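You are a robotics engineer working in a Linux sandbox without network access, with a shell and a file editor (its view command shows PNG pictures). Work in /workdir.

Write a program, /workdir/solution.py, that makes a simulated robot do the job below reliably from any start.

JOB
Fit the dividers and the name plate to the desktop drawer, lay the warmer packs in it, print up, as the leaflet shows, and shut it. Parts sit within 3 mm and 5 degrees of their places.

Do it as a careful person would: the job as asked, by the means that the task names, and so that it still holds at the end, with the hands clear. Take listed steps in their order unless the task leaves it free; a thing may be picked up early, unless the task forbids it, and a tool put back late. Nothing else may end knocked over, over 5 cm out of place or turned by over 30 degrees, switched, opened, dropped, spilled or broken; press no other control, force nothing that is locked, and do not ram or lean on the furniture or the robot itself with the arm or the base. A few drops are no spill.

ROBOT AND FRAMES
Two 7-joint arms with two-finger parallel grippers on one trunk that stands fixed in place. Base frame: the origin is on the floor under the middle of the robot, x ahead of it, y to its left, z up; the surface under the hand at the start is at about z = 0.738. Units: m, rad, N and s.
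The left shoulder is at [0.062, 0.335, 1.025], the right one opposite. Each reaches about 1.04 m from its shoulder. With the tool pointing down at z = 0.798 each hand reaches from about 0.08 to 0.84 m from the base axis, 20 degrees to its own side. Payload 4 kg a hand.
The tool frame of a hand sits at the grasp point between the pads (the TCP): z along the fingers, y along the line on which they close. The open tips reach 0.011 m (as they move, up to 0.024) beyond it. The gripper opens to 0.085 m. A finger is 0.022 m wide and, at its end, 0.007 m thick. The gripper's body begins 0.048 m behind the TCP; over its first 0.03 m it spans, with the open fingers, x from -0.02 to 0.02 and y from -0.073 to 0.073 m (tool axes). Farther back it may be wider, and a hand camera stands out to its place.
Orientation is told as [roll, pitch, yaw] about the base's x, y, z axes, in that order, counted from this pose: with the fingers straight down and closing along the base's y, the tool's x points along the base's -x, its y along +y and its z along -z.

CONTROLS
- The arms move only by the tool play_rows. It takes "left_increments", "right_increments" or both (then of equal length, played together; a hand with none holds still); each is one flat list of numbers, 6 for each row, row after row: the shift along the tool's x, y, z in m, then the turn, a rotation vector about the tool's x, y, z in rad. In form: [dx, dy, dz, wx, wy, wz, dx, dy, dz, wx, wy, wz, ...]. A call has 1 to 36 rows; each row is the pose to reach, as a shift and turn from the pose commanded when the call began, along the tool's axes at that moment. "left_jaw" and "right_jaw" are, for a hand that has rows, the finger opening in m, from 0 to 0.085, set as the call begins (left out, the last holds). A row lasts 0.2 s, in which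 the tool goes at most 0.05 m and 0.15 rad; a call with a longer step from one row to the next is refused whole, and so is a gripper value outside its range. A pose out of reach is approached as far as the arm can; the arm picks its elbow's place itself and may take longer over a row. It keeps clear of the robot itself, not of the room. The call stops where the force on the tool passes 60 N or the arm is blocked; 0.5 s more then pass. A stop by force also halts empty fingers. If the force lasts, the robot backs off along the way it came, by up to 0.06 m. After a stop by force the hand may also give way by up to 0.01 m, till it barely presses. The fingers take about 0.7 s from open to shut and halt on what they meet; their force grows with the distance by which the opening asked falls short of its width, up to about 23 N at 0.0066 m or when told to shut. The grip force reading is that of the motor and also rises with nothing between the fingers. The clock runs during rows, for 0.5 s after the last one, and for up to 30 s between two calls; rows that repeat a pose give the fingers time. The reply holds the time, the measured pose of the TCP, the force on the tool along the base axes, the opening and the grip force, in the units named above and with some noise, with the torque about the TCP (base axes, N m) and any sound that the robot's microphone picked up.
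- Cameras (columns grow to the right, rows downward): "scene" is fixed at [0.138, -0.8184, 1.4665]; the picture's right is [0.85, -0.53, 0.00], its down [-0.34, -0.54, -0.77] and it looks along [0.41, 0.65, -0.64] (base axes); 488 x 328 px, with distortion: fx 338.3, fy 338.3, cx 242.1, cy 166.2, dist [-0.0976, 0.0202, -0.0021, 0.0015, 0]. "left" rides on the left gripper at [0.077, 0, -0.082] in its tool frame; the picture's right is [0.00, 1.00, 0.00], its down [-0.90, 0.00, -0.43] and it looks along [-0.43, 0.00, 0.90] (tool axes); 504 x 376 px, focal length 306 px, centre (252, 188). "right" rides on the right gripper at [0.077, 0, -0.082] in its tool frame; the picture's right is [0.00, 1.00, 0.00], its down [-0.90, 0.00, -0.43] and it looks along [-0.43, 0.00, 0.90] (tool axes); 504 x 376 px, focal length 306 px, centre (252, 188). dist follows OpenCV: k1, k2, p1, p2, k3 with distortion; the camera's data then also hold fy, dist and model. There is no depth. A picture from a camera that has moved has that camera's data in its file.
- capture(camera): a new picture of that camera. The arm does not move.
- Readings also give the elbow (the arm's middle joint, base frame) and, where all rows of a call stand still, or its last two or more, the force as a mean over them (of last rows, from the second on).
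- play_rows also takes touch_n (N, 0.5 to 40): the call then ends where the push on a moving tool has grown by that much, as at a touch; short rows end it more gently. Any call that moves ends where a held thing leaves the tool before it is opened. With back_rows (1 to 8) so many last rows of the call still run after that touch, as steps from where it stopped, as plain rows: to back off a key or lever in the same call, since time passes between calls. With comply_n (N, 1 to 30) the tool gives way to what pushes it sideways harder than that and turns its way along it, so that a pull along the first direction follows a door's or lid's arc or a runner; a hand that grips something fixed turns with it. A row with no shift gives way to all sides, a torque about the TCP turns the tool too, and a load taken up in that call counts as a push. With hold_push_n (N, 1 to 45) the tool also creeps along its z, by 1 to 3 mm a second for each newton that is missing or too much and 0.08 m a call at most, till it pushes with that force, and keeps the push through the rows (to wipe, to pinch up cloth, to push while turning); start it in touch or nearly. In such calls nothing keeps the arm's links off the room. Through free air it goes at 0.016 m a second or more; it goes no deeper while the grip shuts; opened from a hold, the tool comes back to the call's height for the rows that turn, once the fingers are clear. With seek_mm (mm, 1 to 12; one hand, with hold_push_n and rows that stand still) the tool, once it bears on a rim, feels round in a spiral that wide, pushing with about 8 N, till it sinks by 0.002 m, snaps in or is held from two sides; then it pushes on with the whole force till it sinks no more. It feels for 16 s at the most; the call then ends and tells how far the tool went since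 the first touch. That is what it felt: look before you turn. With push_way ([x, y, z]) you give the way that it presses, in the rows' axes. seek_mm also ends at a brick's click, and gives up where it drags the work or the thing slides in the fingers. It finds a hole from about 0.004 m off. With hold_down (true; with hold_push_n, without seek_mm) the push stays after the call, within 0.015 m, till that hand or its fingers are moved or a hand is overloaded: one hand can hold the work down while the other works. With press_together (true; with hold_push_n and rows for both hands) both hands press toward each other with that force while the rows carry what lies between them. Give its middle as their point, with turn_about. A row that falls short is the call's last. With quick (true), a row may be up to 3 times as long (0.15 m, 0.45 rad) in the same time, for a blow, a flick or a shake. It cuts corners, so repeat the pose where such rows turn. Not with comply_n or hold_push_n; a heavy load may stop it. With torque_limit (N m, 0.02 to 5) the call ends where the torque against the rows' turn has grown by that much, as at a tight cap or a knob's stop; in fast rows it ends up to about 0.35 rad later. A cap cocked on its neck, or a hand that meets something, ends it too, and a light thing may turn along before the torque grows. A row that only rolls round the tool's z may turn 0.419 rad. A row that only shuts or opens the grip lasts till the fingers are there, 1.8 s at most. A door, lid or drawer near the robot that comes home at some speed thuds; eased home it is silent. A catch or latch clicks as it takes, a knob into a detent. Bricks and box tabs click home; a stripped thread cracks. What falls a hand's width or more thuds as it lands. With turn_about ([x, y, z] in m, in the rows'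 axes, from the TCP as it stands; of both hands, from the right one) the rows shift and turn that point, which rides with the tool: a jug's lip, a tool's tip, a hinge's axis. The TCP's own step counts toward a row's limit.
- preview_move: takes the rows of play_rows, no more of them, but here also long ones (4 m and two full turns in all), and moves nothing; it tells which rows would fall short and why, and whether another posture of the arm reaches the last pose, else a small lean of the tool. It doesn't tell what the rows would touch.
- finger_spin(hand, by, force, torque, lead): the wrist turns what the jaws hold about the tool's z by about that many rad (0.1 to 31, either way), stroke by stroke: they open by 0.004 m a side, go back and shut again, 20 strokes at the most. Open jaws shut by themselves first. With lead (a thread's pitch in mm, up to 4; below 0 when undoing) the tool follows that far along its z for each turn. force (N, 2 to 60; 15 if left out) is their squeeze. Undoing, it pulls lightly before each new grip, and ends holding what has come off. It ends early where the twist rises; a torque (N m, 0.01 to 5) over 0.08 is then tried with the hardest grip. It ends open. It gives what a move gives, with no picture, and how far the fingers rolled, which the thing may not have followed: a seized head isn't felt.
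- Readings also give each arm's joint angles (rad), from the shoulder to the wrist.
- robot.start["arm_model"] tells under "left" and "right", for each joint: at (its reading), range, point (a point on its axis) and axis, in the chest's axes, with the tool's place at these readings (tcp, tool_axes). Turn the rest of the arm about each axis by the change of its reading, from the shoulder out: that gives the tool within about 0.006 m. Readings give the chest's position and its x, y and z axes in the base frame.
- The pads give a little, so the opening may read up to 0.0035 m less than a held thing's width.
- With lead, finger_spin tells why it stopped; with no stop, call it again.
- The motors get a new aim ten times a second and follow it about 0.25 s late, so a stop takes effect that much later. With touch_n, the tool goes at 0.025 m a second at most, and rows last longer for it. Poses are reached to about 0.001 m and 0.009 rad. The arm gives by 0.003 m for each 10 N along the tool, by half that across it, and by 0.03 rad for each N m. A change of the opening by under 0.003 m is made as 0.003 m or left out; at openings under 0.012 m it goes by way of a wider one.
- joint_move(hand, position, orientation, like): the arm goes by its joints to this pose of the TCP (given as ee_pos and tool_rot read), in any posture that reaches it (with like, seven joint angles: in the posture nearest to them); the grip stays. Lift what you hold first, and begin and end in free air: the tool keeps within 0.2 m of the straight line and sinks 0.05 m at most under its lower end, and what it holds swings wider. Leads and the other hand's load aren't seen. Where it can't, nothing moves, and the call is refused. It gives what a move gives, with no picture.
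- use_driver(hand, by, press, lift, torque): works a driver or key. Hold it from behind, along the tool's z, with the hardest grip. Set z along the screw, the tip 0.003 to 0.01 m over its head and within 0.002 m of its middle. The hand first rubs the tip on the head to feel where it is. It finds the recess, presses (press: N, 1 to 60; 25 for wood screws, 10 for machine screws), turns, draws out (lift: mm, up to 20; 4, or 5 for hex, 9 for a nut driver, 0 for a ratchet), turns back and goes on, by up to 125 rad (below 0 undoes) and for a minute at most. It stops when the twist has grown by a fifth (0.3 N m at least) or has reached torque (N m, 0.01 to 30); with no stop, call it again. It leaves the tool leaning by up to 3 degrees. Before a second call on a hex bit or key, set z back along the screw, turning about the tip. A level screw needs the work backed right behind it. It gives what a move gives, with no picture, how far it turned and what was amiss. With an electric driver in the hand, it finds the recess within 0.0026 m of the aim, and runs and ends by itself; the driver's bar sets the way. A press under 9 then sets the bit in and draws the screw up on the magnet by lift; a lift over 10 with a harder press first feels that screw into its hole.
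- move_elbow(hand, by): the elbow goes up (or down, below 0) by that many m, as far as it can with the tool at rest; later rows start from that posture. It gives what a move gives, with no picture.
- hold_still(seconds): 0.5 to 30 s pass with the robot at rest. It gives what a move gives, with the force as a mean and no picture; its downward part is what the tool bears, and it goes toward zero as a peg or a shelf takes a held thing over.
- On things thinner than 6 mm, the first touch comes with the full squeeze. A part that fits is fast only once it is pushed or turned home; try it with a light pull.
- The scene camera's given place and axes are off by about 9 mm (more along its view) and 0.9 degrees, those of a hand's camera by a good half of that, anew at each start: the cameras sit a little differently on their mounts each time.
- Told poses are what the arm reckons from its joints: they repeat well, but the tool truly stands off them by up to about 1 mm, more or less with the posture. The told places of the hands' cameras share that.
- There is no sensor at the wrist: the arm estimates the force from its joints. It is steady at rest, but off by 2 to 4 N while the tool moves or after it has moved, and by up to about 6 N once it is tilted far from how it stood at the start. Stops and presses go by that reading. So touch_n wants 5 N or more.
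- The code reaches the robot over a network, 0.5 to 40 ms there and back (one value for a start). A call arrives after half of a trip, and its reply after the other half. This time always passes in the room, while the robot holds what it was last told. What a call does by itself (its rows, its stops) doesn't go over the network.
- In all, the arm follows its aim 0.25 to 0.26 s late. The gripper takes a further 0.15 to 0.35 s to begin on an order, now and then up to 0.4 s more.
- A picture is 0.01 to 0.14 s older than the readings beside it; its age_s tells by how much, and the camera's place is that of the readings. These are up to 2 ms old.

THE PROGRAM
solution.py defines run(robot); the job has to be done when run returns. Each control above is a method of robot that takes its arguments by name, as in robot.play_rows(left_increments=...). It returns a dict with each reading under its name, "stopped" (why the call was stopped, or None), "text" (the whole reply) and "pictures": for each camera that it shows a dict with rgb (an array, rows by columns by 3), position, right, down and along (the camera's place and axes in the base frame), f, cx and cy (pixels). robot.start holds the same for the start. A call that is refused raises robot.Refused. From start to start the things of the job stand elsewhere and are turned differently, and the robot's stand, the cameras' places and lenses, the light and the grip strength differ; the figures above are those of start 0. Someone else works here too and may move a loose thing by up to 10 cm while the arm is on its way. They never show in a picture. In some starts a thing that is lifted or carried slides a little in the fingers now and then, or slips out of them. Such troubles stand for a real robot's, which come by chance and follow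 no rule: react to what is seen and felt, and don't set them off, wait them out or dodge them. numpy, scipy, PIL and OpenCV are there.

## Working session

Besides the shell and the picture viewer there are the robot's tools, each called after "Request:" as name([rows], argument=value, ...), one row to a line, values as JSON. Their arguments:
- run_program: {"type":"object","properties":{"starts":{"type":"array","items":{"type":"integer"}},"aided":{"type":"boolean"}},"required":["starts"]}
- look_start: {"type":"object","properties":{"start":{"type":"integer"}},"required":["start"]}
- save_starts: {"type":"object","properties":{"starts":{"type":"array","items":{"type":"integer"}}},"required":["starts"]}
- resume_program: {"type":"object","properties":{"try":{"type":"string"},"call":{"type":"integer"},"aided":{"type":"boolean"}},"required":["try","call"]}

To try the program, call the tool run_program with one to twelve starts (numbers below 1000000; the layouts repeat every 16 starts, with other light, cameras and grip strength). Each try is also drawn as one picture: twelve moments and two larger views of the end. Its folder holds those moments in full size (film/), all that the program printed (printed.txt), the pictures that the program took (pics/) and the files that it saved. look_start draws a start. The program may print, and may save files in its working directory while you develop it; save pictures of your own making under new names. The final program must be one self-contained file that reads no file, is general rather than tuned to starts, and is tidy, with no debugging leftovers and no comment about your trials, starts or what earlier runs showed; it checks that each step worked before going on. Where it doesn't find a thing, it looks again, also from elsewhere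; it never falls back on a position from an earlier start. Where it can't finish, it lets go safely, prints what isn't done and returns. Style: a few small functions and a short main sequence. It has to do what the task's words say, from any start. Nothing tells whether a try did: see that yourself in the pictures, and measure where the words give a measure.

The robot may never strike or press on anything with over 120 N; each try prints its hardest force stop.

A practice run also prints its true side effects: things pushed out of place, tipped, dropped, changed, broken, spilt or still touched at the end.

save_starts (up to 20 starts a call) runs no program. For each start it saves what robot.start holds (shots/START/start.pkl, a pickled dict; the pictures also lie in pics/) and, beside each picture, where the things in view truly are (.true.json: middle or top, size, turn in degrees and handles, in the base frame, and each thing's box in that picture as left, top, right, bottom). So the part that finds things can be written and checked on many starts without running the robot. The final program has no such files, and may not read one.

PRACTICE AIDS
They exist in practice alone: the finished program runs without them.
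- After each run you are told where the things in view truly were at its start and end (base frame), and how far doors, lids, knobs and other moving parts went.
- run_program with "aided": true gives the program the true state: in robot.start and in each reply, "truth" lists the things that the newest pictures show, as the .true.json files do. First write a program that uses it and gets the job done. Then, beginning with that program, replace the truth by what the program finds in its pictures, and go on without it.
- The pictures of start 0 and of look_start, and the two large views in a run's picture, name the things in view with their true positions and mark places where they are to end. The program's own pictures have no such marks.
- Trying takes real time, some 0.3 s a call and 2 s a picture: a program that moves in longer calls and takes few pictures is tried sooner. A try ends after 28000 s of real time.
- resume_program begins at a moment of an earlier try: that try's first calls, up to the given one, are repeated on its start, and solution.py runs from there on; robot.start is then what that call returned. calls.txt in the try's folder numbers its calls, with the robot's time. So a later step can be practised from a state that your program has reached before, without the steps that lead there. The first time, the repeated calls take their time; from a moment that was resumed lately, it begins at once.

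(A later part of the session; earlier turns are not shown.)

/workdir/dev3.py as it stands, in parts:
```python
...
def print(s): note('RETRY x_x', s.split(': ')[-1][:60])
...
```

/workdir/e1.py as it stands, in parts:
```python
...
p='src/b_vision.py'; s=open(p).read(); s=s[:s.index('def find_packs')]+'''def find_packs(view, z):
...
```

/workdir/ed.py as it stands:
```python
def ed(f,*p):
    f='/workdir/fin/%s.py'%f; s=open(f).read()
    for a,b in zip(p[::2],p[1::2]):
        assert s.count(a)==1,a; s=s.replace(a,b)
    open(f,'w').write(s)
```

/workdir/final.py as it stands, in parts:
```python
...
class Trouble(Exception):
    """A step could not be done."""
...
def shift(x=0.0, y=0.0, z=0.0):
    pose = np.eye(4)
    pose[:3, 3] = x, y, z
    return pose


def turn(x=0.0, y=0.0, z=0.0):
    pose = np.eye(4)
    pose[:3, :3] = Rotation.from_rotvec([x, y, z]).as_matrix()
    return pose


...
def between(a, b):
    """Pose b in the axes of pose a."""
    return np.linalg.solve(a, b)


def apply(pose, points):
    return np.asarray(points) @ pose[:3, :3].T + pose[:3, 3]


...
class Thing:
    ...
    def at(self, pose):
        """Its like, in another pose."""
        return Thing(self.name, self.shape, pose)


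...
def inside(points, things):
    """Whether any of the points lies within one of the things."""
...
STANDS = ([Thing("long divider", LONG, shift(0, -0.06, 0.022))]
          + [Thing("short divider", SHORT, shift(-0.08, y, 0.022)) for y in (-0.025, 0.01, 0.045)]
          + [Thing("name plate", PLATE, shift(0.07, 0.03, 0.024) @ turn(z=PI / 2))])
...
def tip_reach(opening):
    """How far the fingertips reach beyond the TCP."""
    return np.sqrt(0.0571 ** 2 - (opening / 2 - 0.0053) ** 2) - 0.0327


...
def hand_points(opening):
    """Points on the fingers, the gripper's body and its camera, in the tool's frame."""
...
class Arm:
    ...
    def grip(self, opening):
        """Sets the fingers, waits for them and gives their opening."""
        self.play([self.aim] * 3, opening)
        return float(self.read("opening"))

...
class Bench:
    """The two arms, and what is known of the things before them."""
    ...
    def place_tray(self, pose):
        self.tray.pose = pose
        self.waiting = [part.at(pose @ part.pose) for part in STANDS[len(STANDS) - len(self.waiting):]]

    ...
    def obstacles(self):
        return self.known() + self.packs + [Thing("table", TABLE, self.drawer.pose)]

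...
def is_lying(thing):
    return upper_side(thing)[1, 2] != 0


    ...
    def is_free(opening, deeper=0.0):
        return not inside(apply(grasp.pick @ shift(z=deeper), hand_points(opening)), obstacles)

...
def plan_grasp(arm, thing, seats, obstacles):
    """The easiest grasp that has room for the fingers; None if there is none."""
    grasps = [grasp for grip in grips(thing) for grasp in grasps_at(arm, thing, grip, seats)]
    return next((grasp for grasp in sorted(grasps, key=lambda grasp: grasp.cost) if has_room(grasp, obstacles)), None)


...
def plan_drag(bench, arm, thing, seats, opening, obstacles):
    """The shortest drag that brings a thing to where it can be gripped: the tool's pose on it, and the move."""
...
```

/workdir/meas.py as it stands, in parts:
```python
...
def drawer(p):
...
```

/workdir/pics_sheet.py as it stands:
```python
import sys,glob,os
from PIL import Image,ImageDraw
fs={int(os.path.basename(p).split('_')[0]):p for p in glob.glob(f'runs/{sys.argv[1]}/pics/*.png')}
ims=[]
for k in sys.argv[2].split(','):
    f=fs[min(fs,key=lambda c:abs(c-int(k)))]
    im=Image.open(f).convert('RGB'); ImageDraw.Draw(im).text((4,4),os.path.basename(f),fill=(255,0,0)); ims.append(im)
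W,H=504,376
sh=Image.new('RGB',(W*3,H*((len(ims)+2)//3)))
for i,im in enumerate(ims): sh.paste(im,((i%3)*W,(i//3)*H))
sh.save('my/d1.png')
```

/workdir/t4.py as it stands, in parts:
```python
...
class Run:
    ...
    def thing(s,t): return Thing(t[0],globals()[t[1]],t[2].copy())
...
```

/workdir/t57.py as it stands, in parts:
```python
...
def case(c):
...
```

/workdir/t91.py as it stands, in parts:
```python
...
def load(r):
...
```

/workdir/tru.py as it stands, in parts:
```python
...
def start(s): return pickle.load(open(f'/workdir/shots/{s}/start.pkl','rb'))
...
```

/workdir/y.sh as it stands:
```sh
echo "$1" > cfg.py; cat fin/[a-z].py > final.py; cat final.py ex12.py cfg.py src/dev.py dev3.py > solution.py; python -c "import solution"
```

```bash
cd /workdir && python pics_sheet.py 083_start96 138,140,148,174,183,200,222,227,229,254,261,280
```

```text
(no output)
```

View /workdir/my/d1.png

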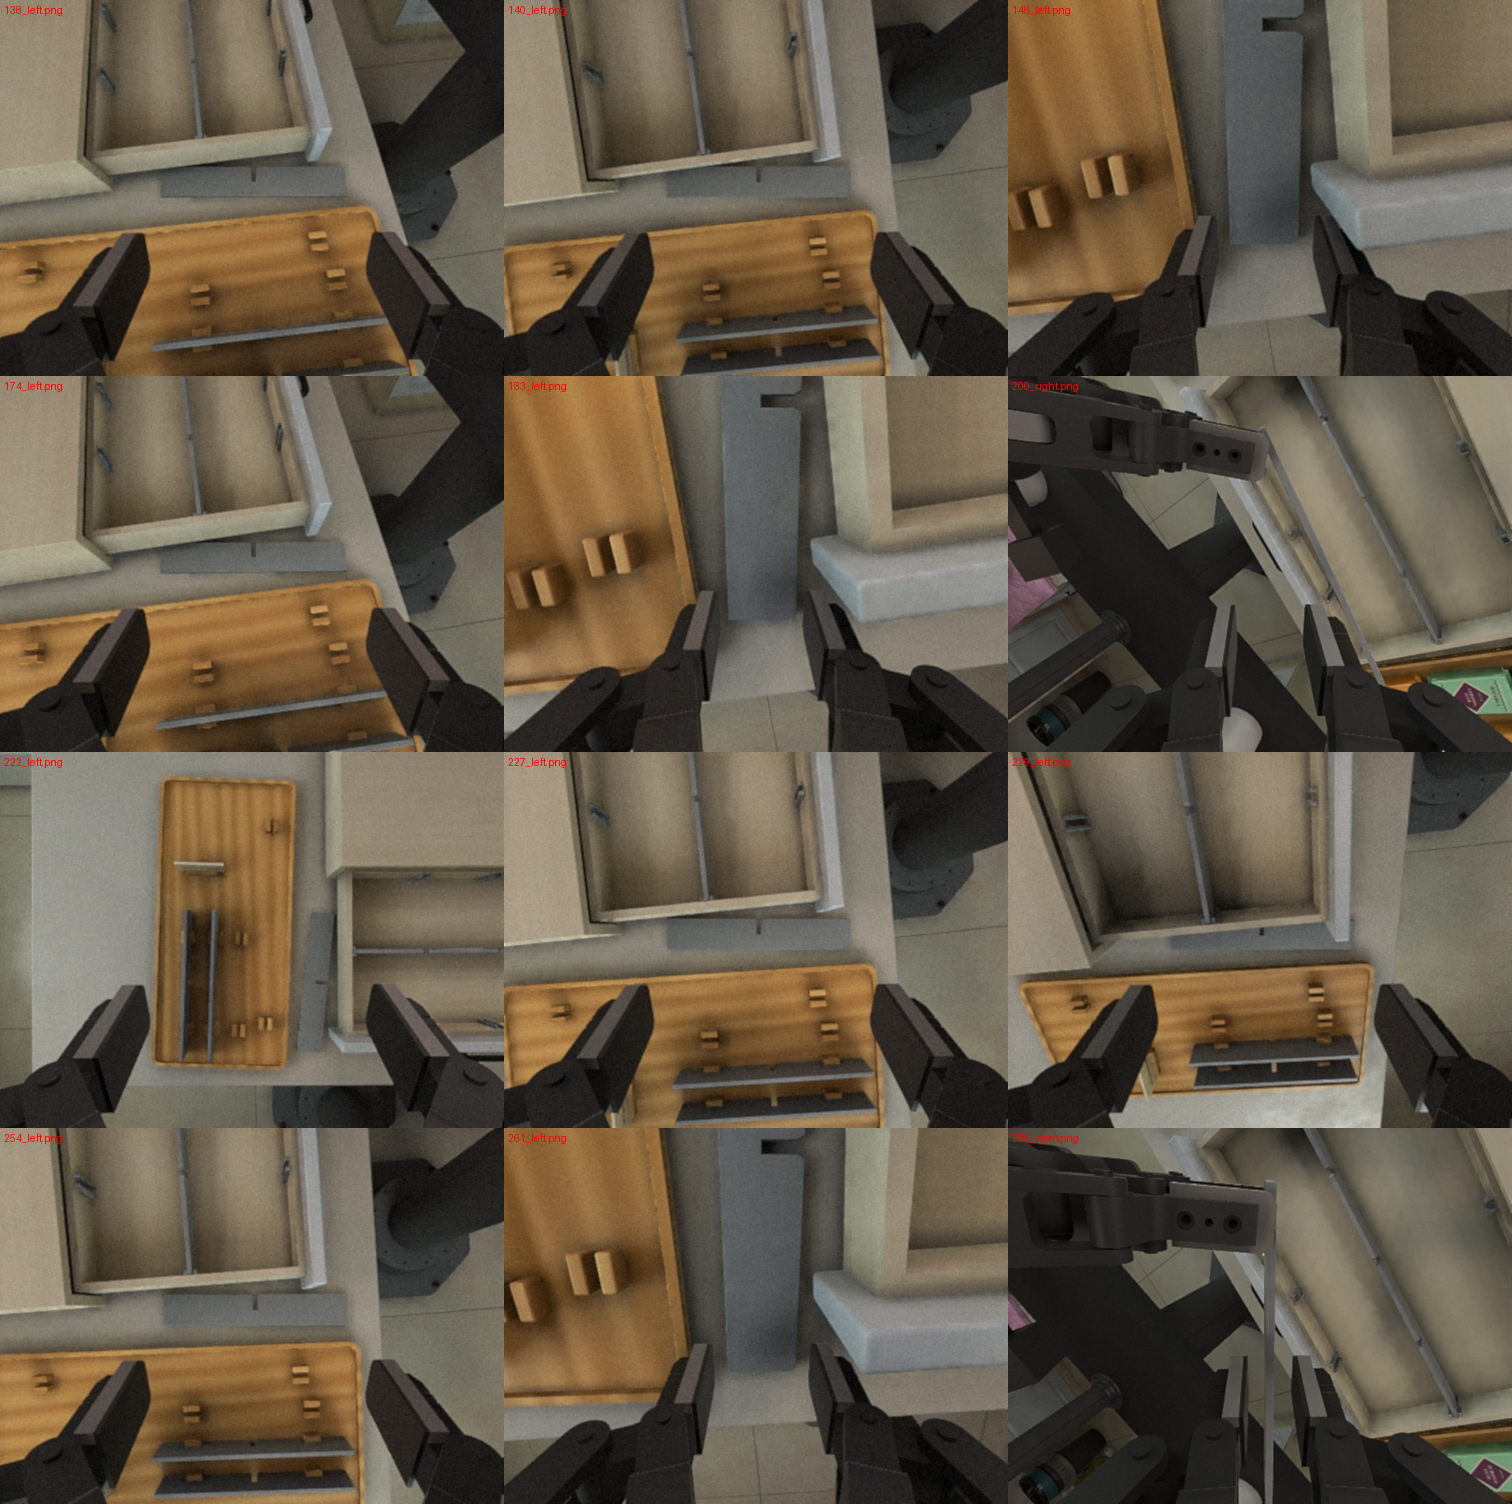

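```bash
cd /workdir && cp -r fin fin_083 && cp keep_final.py keep_v083.py && cat ed.py && python - <<'E'
import json,glob
for s in range(16):
    got={}
    for f in glob.glob(f'shots/{s}/pics/*.true.json'):
        d=json.load(open(f))
        for t in (d if isinstance(d,list) else d.get('things',d)):
            got.setdefault(t['name'],t)
    if s==0: print(got['long divider'], got['desktop drawer'])
    print(s,[k for k in got if 'tray' in k or 'drawer' in k or 'long' in k])
E
```

```text
def ed(f,*p):
    f='/workdir/fin/%s.py'%f; s=open(f).read()
    for a,b in zip(p[::2],p[1::2]):
        assert s.count(a)==1,a; s=s.replace(a,b)
    open(f,'w').write(s)
{'name': 'long divider', 'centre': [0.632, 0.156, 0.76], 'size': [0.359, 0.004, 0.032], 'yaw': -13.0, 'tilt': 0, 'foot_top_z': [0.744, 0.776], 'box': [169, 116, 245, 136]} {'name': 'desktop drawer', 'centre': [0.512, -0.102, 0.766], 'handles': [[0.416, -0.083, 0.774]], 'moves': 'slides', 'axis': [-0.98, 0.2, 0.0], 'now': 0.1948, 'shut_open': [0.0, 0.2], 'box': [183, 126, 288, 227]}
0 ['long divider', 'warmer tray', 'desktop drawer', 'divider tray']
1 ['long divider', 'desktop drawer', 'warmer tray']
2 ['long divider', 'desktop drawer', 'warmer tray', 'divider tray']
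3 ['long divider', 'desktop drawer', 'divider tray', 'warmer tray']
4 ['long divider', 'desktop drawer', 'desktop drawer unit', 'divider tray']
5 ['long divider', 'desktop drawer', 'warmer tray', 'desktop drawer unit']
6 ['long divider', 'desktop drawer', 'warmer tray', 'desktop drawer unit']
7 ['long divider', 'desktop drawer', 'divider tray', 'desktop drawer unit']
8 ['long divider', 'desktop drawer', 'divider tray', 'warmer tray']
9 ['long divider', 'desktop drawer', 'warmer tray']
10 ['long divider', 'desktop drawer', 'warmer tray', 'divider tray']
11 ['long divider', 'warmer tray', 'desktop drawer', 'desktop drawer unit']
12 ['long divider', 'desktop drawer', 'warmer tray', 'divider tray']
13 ['long divider', 'warmer tray', 'desktop drawer']
14 ['long divider', 'warmer tray', 'desktop drawer', 'divider tray']
15 ['long divider', 'warmer tray', 'desktop drawer', 'divider tray']
```

```bash
cd /workdir && cat > feas.py <<'E'
import json,glob,pickle,sys,importlib.util,numpy as np,collections,time
def load(p):
    sp=importlib.util.spec_from_file_location('m',p); m=importlib.util.module_from_spec(sp); sp.loader.exec_module(m); return m
S=load(sys.argv[1])
def bench_of(s):
    got={}
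    for f in glob.glob(f'shots/{s}/pics/*.true.json'):
        d=json.load(open(f))
        for t in (d if isinstance(d,list) else d.get('things',d)): got.setdefault(t['name'],t)
    class R: start=pickle.load(open(f'shots/{s}/start.pkl','rb'))
    b=S.Bench(R); d=got['desktop drawer']; l=got['long divider']
    yaw=np.arctan2(-d['axis'][1],-d['axis'][0])
    b.drawer.pose=S.shift(*d['handles'][0][:2],l['centre'][2]-0.022-S.TABLE_Z)@S.turn(z=yaw)@S.shift(-S.HANDLE_X-(0.2-d['now']))
    b.case.pose=b.drawer.pose@S.shift(S.CASE_X)
    b.tray0=S.shift(*l['centre'])@S.turn(z=np.radians(l['yaw']))@S.shift(0,0.06,-0.022)
    return b
out={}
for s in range(16):
    b=bench_of(s); rng=np.random.default_rng(s); n=0
    while n<int(sys.argv[2]):
        k=rng.choice([0,1,1,2,3,4]); b.waiting=list(S.STANDS[k+1:]); b.place_tray(b.tray0); p=S.STANDS[k]
        y=rng.uniform(-0.2,0.05); z=(0 if y<-0.09 else S.TRAY_FLOOR)+p.shape.half[1]
        pose=b.tray0@S.shift(p.pose[0,3]+rng.normal(0,0.02)-(k==4)*rng.uniform(0,.15),y,z)@S.turn(z=rng.normal(0,0.8 if k==4 else 0.1))@S.turn(x=rng.choice([-1,1])*S.PI/2)
        part=p.at(pose)
        if S.inside(S.apply(pose,p.shape.points)+[0,0,0.0005],b.obstacles()) or S.between(b.drawer.pose,pose)[1,3]<0.19: continue
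        n+=1; t0=time.time()
        g=S.plan_grasp(b.left,part,[],b.obstacles())
        r='room%d'%round(1000*(g.opening-g.width)) if g else 'none'
        if r!='room14':
            try: tool,move=S.plan_drag(b,b.left,part,[],min(p.shape.half[0],0.04),b.obstacles()); r+='+drag'
            except S.NoRoom: pass
        out[s,n]=(p.name[:5],'table' if y<-0.09 else 'tray',r,round(time.time()-t0,1))
pickle.dump(out,open(sys.argv[3],'wb'))
for k,v in sorted(collections.Counter(v[:3] for v in out.values()).items()): print(k,v)
print('max time',max(v[3] for v in out.values()))
E
python - <<'E'
from ed import ed
ed('e','''    def is_free(opening, deeper=0.0):
        return not inside(apply(grasp.pick @ shift(z=deeper), hand_points(opening)), obstacles)
''','''    def is_free(opening, deeper=0.0, down_to=1.0):
        points = np.minimum(hand_points(opening) + (0, 0, deeper), (1, 1, down_to))
        return not inside(apply(grasp.pick, points), obstacles)
''','''    return not is_lying(grasp.thing) or (is_free(1.5 * grasp.opening - 0.5 * grasp.width)
''','''    top, wider = tip_reach(grasp.width), 1.5 * grasp.opening - 0.5 * grasp.width
    return not is_lying(grasp.thing) or (is_free(wider, top + 0.003 - tip_reach(wider), top)
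''')
E
cat fin/[a-z].py > final.py
(timeout 560 python feas.py keep_v083.py 14 my/feas_old.pkl > my/feas_old.txt &  timeout 560 python feas.py final.py 14 my/feas_new.pkl > my/feas_new.txt; wait); paste my/feas_old.txt my/feas_new.txt | column -t -s$'\t'
```

```text
bash: column: command not found
```

```bash
cd /workdir && python - <<'E'
import pickle,collections
a=pickle.load(open('my/feas_old.pkl','rb')); b=pickle.load(open('my/feas_new.pkl','rb'))
for k,v in sorted(collections.Counter(a[k][:3]+(b[k][2],) for k in a).items()): print(k,v)
E
tail -1 my/feas_old.txt my/feas_new.txt 2>/dev/null || (tail -n1 my/feas_old.txt; tail -n1 my/feas_new.txt)
```

```text
('long ', 'table', 'none+drag', 'none+drag') 1
('long ', 'table', 'room14', 'room14') 1
('long ', 'table', 'room14', 'room8+drag') 1
('long ', 'table', 'room3+drag', 'none+drag') 2
('long ', 'table', 'room3+drag', 'room3+drag') 1
('long ', 'tray', 'room14', 'room14') 1
('name ', 'table', 'none', 'none') 1
('name ', 'table', 'room14', 'none+drag') 1
('name ', 'table', 'room14', 'room14') 4
('name ', 'table', 'room14', 'room3+drag') 1
('name ', 'table', 'room3+drag', 'none+drag') 1
('name ', 'tray', 'room14', 'room14') 65
('name ', 'tray', 'room14', 'room8+drag') 1
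('name ', 'tray', 'room8', 'room3') 1
('name ', 'tray', 'room8+drag', 'room14') 1
('short', 'table', 'none', 'none') 2
('short', 'table', 'none+drag', 'none+drag') 31
('short', 'table', 'room14', 'room14') 8
('short', 'table', 'room14', 'room8+drag') 1
('short', 'table', 'room3+drag', 'none+drag') 2
('short', 'table', 'room3+drag', 'room3+drag') 5
('short', 'table', 'room8+drag', 'room3+drag') 2
('short', 'table', 'room8+drag', 'room8+drag') 4
('short', 'tray', 'none', 'none') 1
('short', 'tray', 'none+drag', 'none+drag') 2
('short', 'tray', 'room14', 'room14') 50
('short', 'tray', 'room14', 'room3+drag') 1
('short', 'tray', 'room14', 'room8') 2
('short', 'tray', 'room14', 'room8+drag') 3
('short', 'tray', 'room3', 'room3') 1
('short', 'tray', 'room3+drag', 'none+drag') 1
('short', 'tray', 'room3+drag', 'room14') 3
('short', 'tray', 'room8', 'room8') 2
('short', 'tray', 'room8+drag', 'none+drag') 1
('short', 'tray', 'room8+drag', 'room14') 5
('short', 'tray', 'room8+drag', 'room3+drag') 4
('short', 'tray', 'room8+drag', 'room8+drag') 10
max time 6.4
max time 5.9
```

```bash
cd /workdir && python - <<'E'
from ed import ed
ed('e','''        raise Trouble(f"the {thing.name} is not in the fingers")
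''','''        arm.grip(grasp.opening)
        raise (NoRoom if is_lying(thing) and is_cramped(grasp) else Trouble)(f"the {thing.name} is not in the fingers")
''','''def has_room(grasp, obstacles):
''','''def is_cramped(grasp):
    return grasp.opening < grasp.width + 0.01


def has_room(grasp, obstacles):
''','(grasp.opening > grasp.width + 0.01 or','(not is_cramped(grasp) or')
E
sh y.sh "_ONLY = range(2, 6); _RISE = 0; _FRAC = (0.26, 0.42); _SEED = 3; _SKIP = range(6, 99)"; awk 'length>120' final.py
```

```text
(no output)
```

Request:
run_program(starts=[101,96,3,10,14,7], aided=true)

```text
start 101: the program ran to its end; ended at 1169 s after 509 calls; force stops 0; side effects: none; picture: runs/085_start101/film.png
truly, at the start (base frame, m): long divider middle [0.538, 0.266, 0.769], turned -3.0 degrees; short divider middle [0.461, 0.306, 0.769], turned -3.0 degrees; short divider middle [0.463, 0.341, 0.769], turned -3.0 degrees; short divider middle [0.465, 0.376, 0.769], turned -3.0 degrees; name plate middle [0.614, 0.352, 0.771], turned -93.0 degrees; foot warmer pack middle [0.453, -0.324, 0.763], turned -84.0 degrees; foot warmer pack middle [0.55, -0.407, 0.763], turned -85.0 degrees; foot warmer pack middle [0.642, -0.401, 0.763], turned 96.0 degrees; foot warmer pack middle [0.729, -0.308, 0.763], turned -83.0 degrees; hand warmer pack middle [0.458, -0.412, 0.763], turned -91.0 degrees; hand warmer pack middle [0.545, -0.319, 0.763], turned 91.0 degrees; hand warmer pack middle [0.637, -0.313, 0.763], turned -90.0 degrees; hand warmer pack middle [0.734, -0.396, 0.763], turned -89.0 degrees; warmer tray middle [0.593, -0.36, 0.752], turned -87.0 degrees; desktop drawer middle [0.488, -0.041, 0.774], slid to 0.2 (shut 0.0, open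 0.2); divider tray middle [0.542, 0.326, 0.756], turned -93.0 degrees
truly, at the end (base frame, m): long divider middle [0.524, -0.039, 0.78], turned 93.0 degrees; short divider middle [0.518, 0.051, 0.78], turned 3.0 degrees; short divider middle [0.524, -0.038, 0.78], turned 3.0 degrees; short divider middle [0.529, -0.128, 0.78], turned 3.0 degrees; foot warmer pack middle [0.453, -0.324, 0.763], turned -84.0 degrees; foot warmer pack middle [0.55, -0.407, 0.763], turned -85.0 degrees; foot warmer pack middle [0.642, -0.401, 0.763], turned 96.0 degrees; foot warmer pack middle [0.729, -0.308, 0.763], turned -83.0 degrees; hand warmer pack middle [0.458, -0.412, 0.763], turned -91.0 degrees; hand warmer pack middle [0.545, -0.319, 0.763], turned 91.0 degrees; hand warmer pack middle [0.637, -0.313, 0.763], turned -90.0 degrees; hand warmer pack middle [0.734, -0.396, 0.763], turned -89.0 degrees; desktop drawer middle [0.488, -0.041, 0.774], slid to 0.2 (shut 0.0, open 0.2); desktop drawer unit middle [0.729, -0.027, 0.783], turned -87.0 degrees; warmer tray middle [0.593, -0.36, 0.752], turned -87.0 degrees; divider tray middle [0.542, 0.326, 0.756], turned -93.0 degrees
truly, parts that move: desktop drawer slides from 0 (shut) to 200 (open) mm: 200 at the start, 199.9 to 200 on the way, 200 at the end

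start 96: the program ran to its end; ended at 954 s after 436 calls; force stops 0; side effects: none; picture: runs/085_start96/film.png
truly, at the start (base frame, m): long divider middle [0.632, 0.156, 0.763], turned -13.0 degrees; short divider middle [0.562, 0.209, 0.763], turned -13.0 degrees; short divider middle [0.57, 0.243, 0.763], turned -13.0 degrees; short divider middle [0.578, 0.277, 0.763], turned -13.0 degrees; name plate middle [0.721, 0.228, 0.765], turned -103.0 degrees; foot warmer pack middle [0.4, -0.358, 0.757], turned -101.0 degrees; foot warmer pack middle [0.469, -0.465, 0.757], turned -102.0 degrees; foot warmer pack middle [0.559, -0.486, 0.757], turned 79.0 degrees; foot warmer pack middle [0.669, -0.422, 0.757], turned -100.0 degrees; hand warmer pack middle [0.38, -0.443, 0.757], turned -108.0 degrees; hand warmer pack middle [0.49, -0.379, 0.757], turned 74.0 degrees; hand warmer pack middle [0.579, -0.401, 0.757], turned -107.0 degrees; hand warmer pack middle [0.648, -0.508, 0.757], turned -106.0 degrees; warmer tray middle [0.524, -0.433, 0.746], turned -104.0 degrees; desktop drawer middle [0.518, -0.104, 0.769], slid to 0.1896 (shut 0.0, open 0.2); divider tray middle [0.646, 0.215, 0.75], turned -103.0 degrees
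truly, at the end (base frame, m): long divider middle [0.542, -0.108, 0.774], turned 79.0 degrees; short divider middle [0.561, -0.02, 0.774], turned -12.0 degrees; short divider middle [0.542, -0.108, 0.774], turned -11.0 degrees; short divider middle [0.524, -0.196, 0.774], turned 169.0 degrees; foot warmer pack middle [0.4, -0.358, 0.757], turned -101.0 degrees; foot warmer pack middle [0.469, -0.465, 0.757], turned -102.0 degrees; foot warmer pack middle [0.559, -0.486, 0.757], turned 79.0 degrees; foot warmer pack middle [0.669, -0.422, 0.757], turned -100.0 degrees; hand warmer pack middle [0.38, -0.443, 0.757], turned -108.0 degrees; hand warmer pack middle [0.49, -0.379, 0.757], turned 74.0 degrees; hand warmer pack middle [0.579, -0.401, 0.757], turned -107.0 degrees; hand warmer pack middle [0.648, -0.508, 0.757], turned -106.0 degrees; desktop drawer middle [0.507, -0.101, 0.769], slid to 0.2 (shut 0.0, open 0.2); desktop drawer unit middle [0.744, -0.149, 0.777], turned -101.0 degrees; warmer tray middle [0.524, -0.433, 0.746], turned -104.0 degrees; divider tray middle [0.648, 0.208, 0.75], turned -105.0 degrees
truly, parts that move: desktop drawer slides from 0 (shut) to 200 (open) mm: 189.6 at the start, 189.6 to 200 on the way, 200 at the end

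start 3: the program ran to its end; ended at 824 s after 382 calls; force stops 0; side effects: none; picture: runs/085_start3/film.png
truly, at the start (base frame, m): long divider middle [0.566, 0.344, 0.767], turned -5.0 degrees; short divider middle [0.49, 0.387, 0.767], turned -5.0 degrees; short divider middle [0.493, 0.421, 0.767], turned -5.0 degrees; short divider middle [0.497, 0.456, 0.767], turned -5.0 degrees; name plate middle [0.645, 0.427, 0.769], turned -95.0 degrees; foot warmer pack middle [0.447, -0.261, 0.761], turned -82.0 degrees; foot warmer pack middle [0.546, -0.341, 0.761], turned -83.0 degrees; foot warmer pack middle [0.638, -0.333, 0.761], turned 98.0 degrees; foot warmer pack middle [0.722, -0.238, 0.761], turned -81.0 degrees; hand warmer pack middle [0.443, -0.336, 0.761], turned -83.0 degrees; hand warmer pack middle [0.539, -0.253, 0.761], turned 93.0 degrees; hand warmer pack middle [0.63, -0.246, 0.761], turned -88.0 degrees; hand warmer pack middle [0.73, -0.326, 0.761], turned -87.0 degrees; desktop drawer middle [0.5, 0.043, 0.772], slid to 0.1779 (shut 0.0, open 0.2); divider tray middle [0.572, 0.404, 0.754], turned -95.0 degrees; warmer tray middle [0.588, -0.293, 0.75], turned -85.0 degrees
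truly, at the end (base frame, m): long divider middle [0.514, 0.044, 0.778], turned 93.0 degrees; short divider middle [0.509, 0.134, 0.778], turned 3.0 degrees; short divider middle [0.514, 0.044, 0.778], turned 3.0 degrees; short divider middle [0.52, -0.046, 0.778], turned 4.0 degrees; name plate middle [0.633, 0.424, 0.769], turned -95.0 degrees; foot warmer pack middle [0.447, -0.261, 0.761], turned -82.0 degrees; foot warmer pack middle [0.546, -0.341, 0.761], turned -83.0 degrees; foot warmer pack middle [0.638, -0.333, 0.761], turned 98.0 degrees; foot warmer pack middle [0.722, -0.238, 0.761], turned -81.0 degrees; hand warmer pack middle [0.443, -0.336, 0.761], turned -83.0 degrees; hand warmer pack middle [0.539, -0.253, 0.761], turned 93.0 degrees; hand warmer pack middle [0.63, -0.246, 0.761], turned -88.0 degrees; hand warmer pack middle [0.73, -0.326, 0.761], turned -87.0 degrees; desktop drawer middle [0.478, 0.041, 0.772], slid to 0.2 (shut 0.0, open 0.2); desktop drawer unit middle [0.719, 0.056, 0.781], turned -86.0 degrees; warmer tray middle [0.588, -0.293, 0.75], turned -85.0 degrees
truly, parts that move: desktop drawer slides from 0 (shut) to 200 (open) mm: 177.9 at the start, 177.9 to 200 on the way, 200 at the end

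start 10: the program ran to its end; ended at 1128 s after 498 calls; force stops 0; side effects: none; picture: runs/085_start10/film.png
truly, at the start (base frame, m): long divider middle [0.601, 0.25, 0.764], turned -9.0 degrees; short divider middle [0.528, 0.297, 0.764], turned -9.0 degrees; short divider middle [0.533, 0.332, 0.764], turned -9.0 degrees; short divider middle [0.539, 0.366, 0.764], turned -9.0 degrees; name plate middle [0.684, 0.328, 0.766], turned -99.0 degrees; foot warmer pack middle [0.392, -0.274, 0.758], turned -93.0 degrees; foot warmer pack middle [0.474, -0.372, 0.758], turned -94.0 degrees; foot warmer pack middle [0.565, -0.382, 0.758], turned 87.0 degrees; foot warmer pack middle [0.666, -0.304, 0.758], turned -92.0 degrees; hand warmer pack middle [0.382, -0.362, 0.758], turned -100.0 degrees; hand warmer pack middle [0.483, -0.284, 0.758], turned 82.0 degrees; hand warmer pack middle [0.575, -0.294, 0.758], turned -99.0 degrees; hand warmer pack middle [0.669, -0.377, 0.758], turned 84.0 degrees; desktop drawer middle [0.487, 0.001, 0.769], slid to 0.1928 (shut 0.0, open 0.2); warmer tray middle [0.524, -0.333, 0.747], turned -96.0 degrees; divider tray middle [0.611, 0.309, 0.751], turned -99.0 degrees
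truly, at the end (base frame, m): long divider middle [0.515, -0.002, 0.775], turned 83.0 degrees; short divider middle [0.527, 0.088, 0.775], turned -7.0 degrees; short divider middle [0.516, -0.002, 0.775], turned -7.0 degrees; short divider middle [0.504, -0.091, 0.775], turned -7.0 degrees; name plate middle [0.685, 0.328, 0.766], turned -99.0 degrees; foot warmer pack middle [0.392, -0.274, 0.758], turned -93.0 degrees; foot warmer pack middle [0.474, -0.372, 0.758], turned -94.0 degrees; foot warmer pack middle [0.565, -0.382, 0.758], turned 87.0 degrees; foot warmer pack middle [0.666, -0.304, 0.758], turned -92.0 degrees; hand warmer pack middle [0.382, -0.362, 0.758], turned -100.0 degrees; hand warmer pack middle [0.483, -0.284, 0.758], turned 82.0 degrees; hand warmer pack middle [0.575, -0.294, 0.758], turned -99.0 degrees; hand warmer pack middle [0.669, -0.377, 0.758], turned 84.0 degrees; desktop drawer middle [0.48, 0.002, 0.769], slid to 0.1999 (shut 0.0, open 0.2); desktop drawer unit middle [0.719, -0.027, 0.778], turned -97.0 degrees; warmer tray middle [0.524, -0.333, 0.747], turned -96.0 degrees
truly, parts that move: desktop drawer slides from 0 (shut) to 200 (open) mm: 192.8 at the start, 192.8 to 200 on the way, 199.9 at the end

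start 14: the program ran to its end; ended at 1142 s after 499 calls; force stops 0; side effects: none; picture: runs/085_start14/film.png
truly, at the start (base frame, m): long divider middle [0.565, 0.299, 0.757], turned -1.0 degrees; short divider middle [0.486, 0.337, 0.757], turned -1.0 degrees; short divider middle [0.487, 0.372, 0.757], turned -1.0 degrees; short divider middle [0.487, 0.407, 0.757], turned -1.0 degrees; name plate middle [0.637, 0.388, 0.759], turned -91.0 degrees; foot warmer pack middle [0.491, -0.3, 0.751], turned -81.0 degrees; foot warmer pack middle [0.592, -0.378, 0.751], turned -82.0 degrees; foot warmer pack middle [0.683, -0.368, 0.751], turned 99.0 degrees; foot warmer pack middle [0.766, -0.271, 0.751], turned -80.0 degrees; hand warmer pack middle [0.5, -0.387, 0.751], turned -88.0 degrees; hand warmer pack middle [0.583, -0.29, 0.751], turned 94.0 degrees; hand warmer pack middle [0.674, -0.281, 0.751], turned -87.0 degrees; hand warmer pack middle [0.775, -0.359, 0.751], turned -86.0 degrees; warmer tray middle [0.633, -0.329, 0.74], turned -84.0 degrees; desktop drawer middle [0.502, 0.001, 0.763], slid to 0.1957 (shut 0.0, open 0.2); divider tray middle [0.566, 0.359, 0.744], turned -91.0 degrees
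truly, at the end (base frame, m): long divider middle [0.533, 0.006, 0.768], turned 98.0 degrees; short divider middle [0.52, 0.095, 0.768], turned -172.0 degrees; short divider middle [0.532, 0.006, 0.768], turned 8.0 degrees; short divider middle [0.545, -0.083, 0.768], turned 8.0 degrees; foot warmer pack middle [0.491, -0.3, 0.751], turned -81.0 degrees; foot warmer pack middle [0.592, -0.378, 0.751], turned -82.0 degrees; foot warmer pack middle [0.683, -0.368, 0.751], turned 99.0 degrees; foot warmer pack middle [0.766, -0.271, 0.751], turned -80.0 degrees; hand warmer pack middle [0.5, -0.387, 0.751], turned -88.0 degrees; hand warmer pack middle [0.583, -0.29, 0.751], turned 94.0 degrees; hand warmer pack middle [0.674, -0.281, 0.751], turned -87.0 degrees; hand warmer pack middle [0.775, -0.359, 0.751], turned -86.0 degrees; desktop drawer middle [0.497, 0.0, 0.763], slid to 0.2 (shut 0.0, open 0.2); desktop drawer unit middle [0.736, 0.035, 0.771], turned -82.0 degrees; warmer tray middle [0.633, -0.329, 0.74], turned -84.0 degrees; divider tray middle [0.565, 0.363, 0.744], turned -92.0 degrees
truly, parts that move: desktop drawer slides from 0 (shut) to 200 (open) mm: 195.7 at the start, 195.7 to 200 on the way, 200 at the end

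start 7: the program ran to its end; ended at 1070 s after 467 calls; force stops 0; side effects: none; picture: runs/085_start7/film.png
truly, at the start (base frame, m): long divider middle [0.586, 0.401, 0.764], turned 11.0 degrees; short divider middle [0.501, 0.42, 0.764], turned 11.0 degrees; short divider middle [0.495, 0.455, 0.764], turned 11.0 degrees; short divider middle [0.489, 0.489, 0.764], turned 11.0 degrees; name plate middle [0.639, 0.502, 0.766], turned -79.0 degrees; foot warmer pack middle [0.504, -0.173, 0.758], turned -82.0 degrees; foot warmer pack middle [0.604, -0.251, 0.758], turned -83.0 degrees; foot warmer pack middle [0.696, -0.243, 0.758], turned 98.0 degrees; foot warmer pack middle [0.779, -0.146, 0.758], turned -81.0 degrees; hand warmer pack middle [0.513, -0.26, 0.758], turned -89.0 degrees; hand warmer pack middle [0.596, -0.164, 0.758], turned 93.0 degrees; hand warmer pack middle [0.687, -0.155, 0.758], turned -88.0 degrees; hand warmer pack middle [0.787, -0.234, 0.758], turned -87.0 degrees; desktop drawer middle [0.555, 0.117, 0.77], slid to 0.1763 (shut 0.0, open 0.2); divider tray middle [0.575, 0.459, 0.751], turned -79.0 degrees; desktop drawer unit middle [0.771, 0.139, 0.778], turned -84.0 degrees
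truly, at the end (base frame, m): long divider middle [0.566, 0.119, 0.775], turned 96.0 degrees; short divider middle [0.557, 0.209, 0.775], turned -174.0 degrees; short divider middle [0.567, 0.119, 0.775], turned 6.0 degrees; short divider middle [0.575, 0.029, 0.775], turned 6.0 degrees; name plate middle [0.639, 0.501, 0.766], turned -79.0 degrees; foot warmer pack middle [0.504, -0.173, 0.758], turned -82.0 degrees; foot warmer pack middle [0.604, -0.251, 0.758], turned -83.0 degrees; foot warmer pack middle [0.696, -0.243, 0.758], turned 98.0 degrees; foot warmer pack middle [0.779, -0.146, 0.758], turned -81.0 degrees; hand warmer pack middle [0.513, -0.26, 0.758], turned -89.0 degrees; hand warmer pack middle [0.596, -0.164, 0.758], turned 93.0 degrees; hand warmer pack middle [0.687, -0.155, 0.758], turned -88.0 degrees; hand warmer pack middle [0.787, -0.234, 0.758], turned -87.0 degrees; desktop drawer middle [0.531, 0.115, 0.77], slid to 0.2 (shut 0.0, open 0.2); desktop drawer unit middle [0.771, 0.139, 0.778], turned -84.0 degrees; warmer tray middle [0.646, -0.203, 0.747], turned -85.0 degrees
truly, parts that move: desktop drawer slides from 0 (shut) to 200 (open) mm: 176.3 at the start, 176.3 to 200 on the way, 200 at the end
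```

```bash
cd /workdir; for s in 101 96 3 10 14 7; do echo "== $s"; grep -E "RETRY|DROP|drag" runs/085_start$s/notes.txt | grep -v "dev drop" | cut -c1-110; done; diff -r fin fin_083
```

```text
== 101
45 DROP travel 0.2667
73 drag long (6.59 241 -15.1)
73 RETRY x_x the fingers cannot get at the long divider.
161 DROP travel 0.3077
190 drag shor (-45.9 238 -15.3)
190 RETRY x_x the fingers cannot get at the short divider.
274 DROP travel 0.2222
301 drag shor (-51.3 238 -15.5)
301 RETRY x_x the fingers cannot get at the short divider.
387 DROP travel 0.2917
414 drag shor (-32.5 247 -15.4)
414 RETRY x_x the fingers cannot get at the short divider.
452 RETRY x_x it slipped out of the fingers.
== 96
61 DROP travel 0.2857
146 DROP travel 0.3333
175 drag shor (-52.1 218 -8.99)
175 RETRY x_x the fingers cannot get at the short divider.
260 DROP travel 0.3529
287 drag shor (-57.8 215 -14.3)
287 RETRY x_x the fingers cannot get at the short divider.
372 DROP travel 0.2727
== 3
62 DROP travel 0.3333
155 DROP travel 0.2308
241 DROP travel 0.2778
310 DROP travel 0.2609
337 drag shor (-56.5 329 1.48)
337 RETRY x_x the fingers cannot get at the short divider.
== 10
62 DROP travel 0.3571
151 DROP travel 0.2727
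225 DROP travel 0.25
252 drag shor (-76.6 216 -14.8)
252 RETRY x_x the fingers cannot get at the short divider.
336 DROP travel 0.3636
363 drag shor (-90.3 210 -14.6)
363 RETRY x_x the fingers cannot get at the short divider.
405 RETRY x_x the short divider is not where it was.
436 drag shor (-82.3 219 -14.6)
436 RETRY x_x the fingers cannot get at the short divider.
== 14
65 DROP travel 0.3333
149 DROP travel 0.3077
176 drag shor (-49.6 226 -14.8)
176 RETRY x_x the fingers cannot get at the short divider.
214 RETRY x_x it slipped out of the fingers.
293 DROP travel 0.3333
322 drag shor (-47.6 233 -14.6)
322 RETRY x_x the fingers cannot get at the short divider.
408 DROP travel 0.3913
435 drag shor (-24.3 242 -14.6)
435 RETRY x_x the fingers cannot get at the short divider.
== 7
63 DROP travel 0.2857
90 drag long (-5.14 222 -14.6)
90 RETRY x_x the fingers cannot get at the long divider.
175 DROP travel 0.3333
202 drag shor (-82.9 214 -14.6)
202 RETRY x_x the fingers cannot get at the short divider.
289 DROP travel 0.2353
374 DROP travel 0.2727
403 drag shor (-82.2 217 -15)
403 RETRY x_x the fingers cannot get at the short divider.
diff -r fin/e.py fin_083/e.py
76,79d75
< def is_cramped(grasp):
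<     return grasp.opening < grasp.width + 0.01
< 
< 
82,84c78,79
<     def is_free(opening, deeper=0.0, down_to=1.0):
<         points = np.minimum(hand_points(opening) + (0, 0, deeper), (1, 1, down_to))
<         return not inside(apply(grasp.pick, points), obstacles)
---
>     def is_free(opening, deeper=0.0):
>         return not inside(apply(grasp.pick @ shift(z=deeper), hand_points(opening)), obstacles)
90,91c85
<     top, wider = tip_reach(grasp.width), 1.5 * grasp.opening - 0.5 * grasp.width
<     return not is_lying(grasp.thing) or (is_free(wider, top + 0.003 - tip_reach(wider), top)
---
>     return not is_lying(grasp.thing) or (is_free(1.5 * grasp.opening - 0.5 * grasp.width)
157,158c151
<         arm.grip(grasp.opening)
<         raise (NoRoom if is_lying(thing) and is_cramped(grasp) else Trouble)(f"the {thing.name} is not in the fingers")
---
>         raise Trouble(f"the {thing.name} is not in the fingers")
200c193
<             if grasp and (not is_cramped(grasp) or is_pack(thing) and is_over_unit(bench, thing)):
---
>             if grasp and (grasp.opening > grasp.width + 0.01 or is_pack(thing) and is_over_unit(bench, thing)):
```

```bash
cd /workdir && cat fin/[a-z].py > solution.py && cp solution.py keep_final.py && python -c "import solution" && awk 'length>120' solution.py; wc -l solution.py; grep -n -E "open\(|truth|pickle|print\(|import " solution.py
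```

```text
1855 solution.py
7:import collections
8:import contextlib
9:import functools
10:import itertools
12:import cv2
13:import numpy as np
14:from scipy.optimize import least_squares
15:from scipy.spatial.transform import Rotation
570:def read_print(pack, view):
606:            read_print(pack, view)
1584:    read_print(pack, max(views, key=lambda view: fit(pack, [view], FIXED, (), [1.5])))
1639:        read_print(pack, view)
1729:    read_print(pack, view)
1837:            print(f"While trying to {task}: {mishap}.")
1855:        print(f"Not done: {', '.join(step[0] for step in steps)}.")
```

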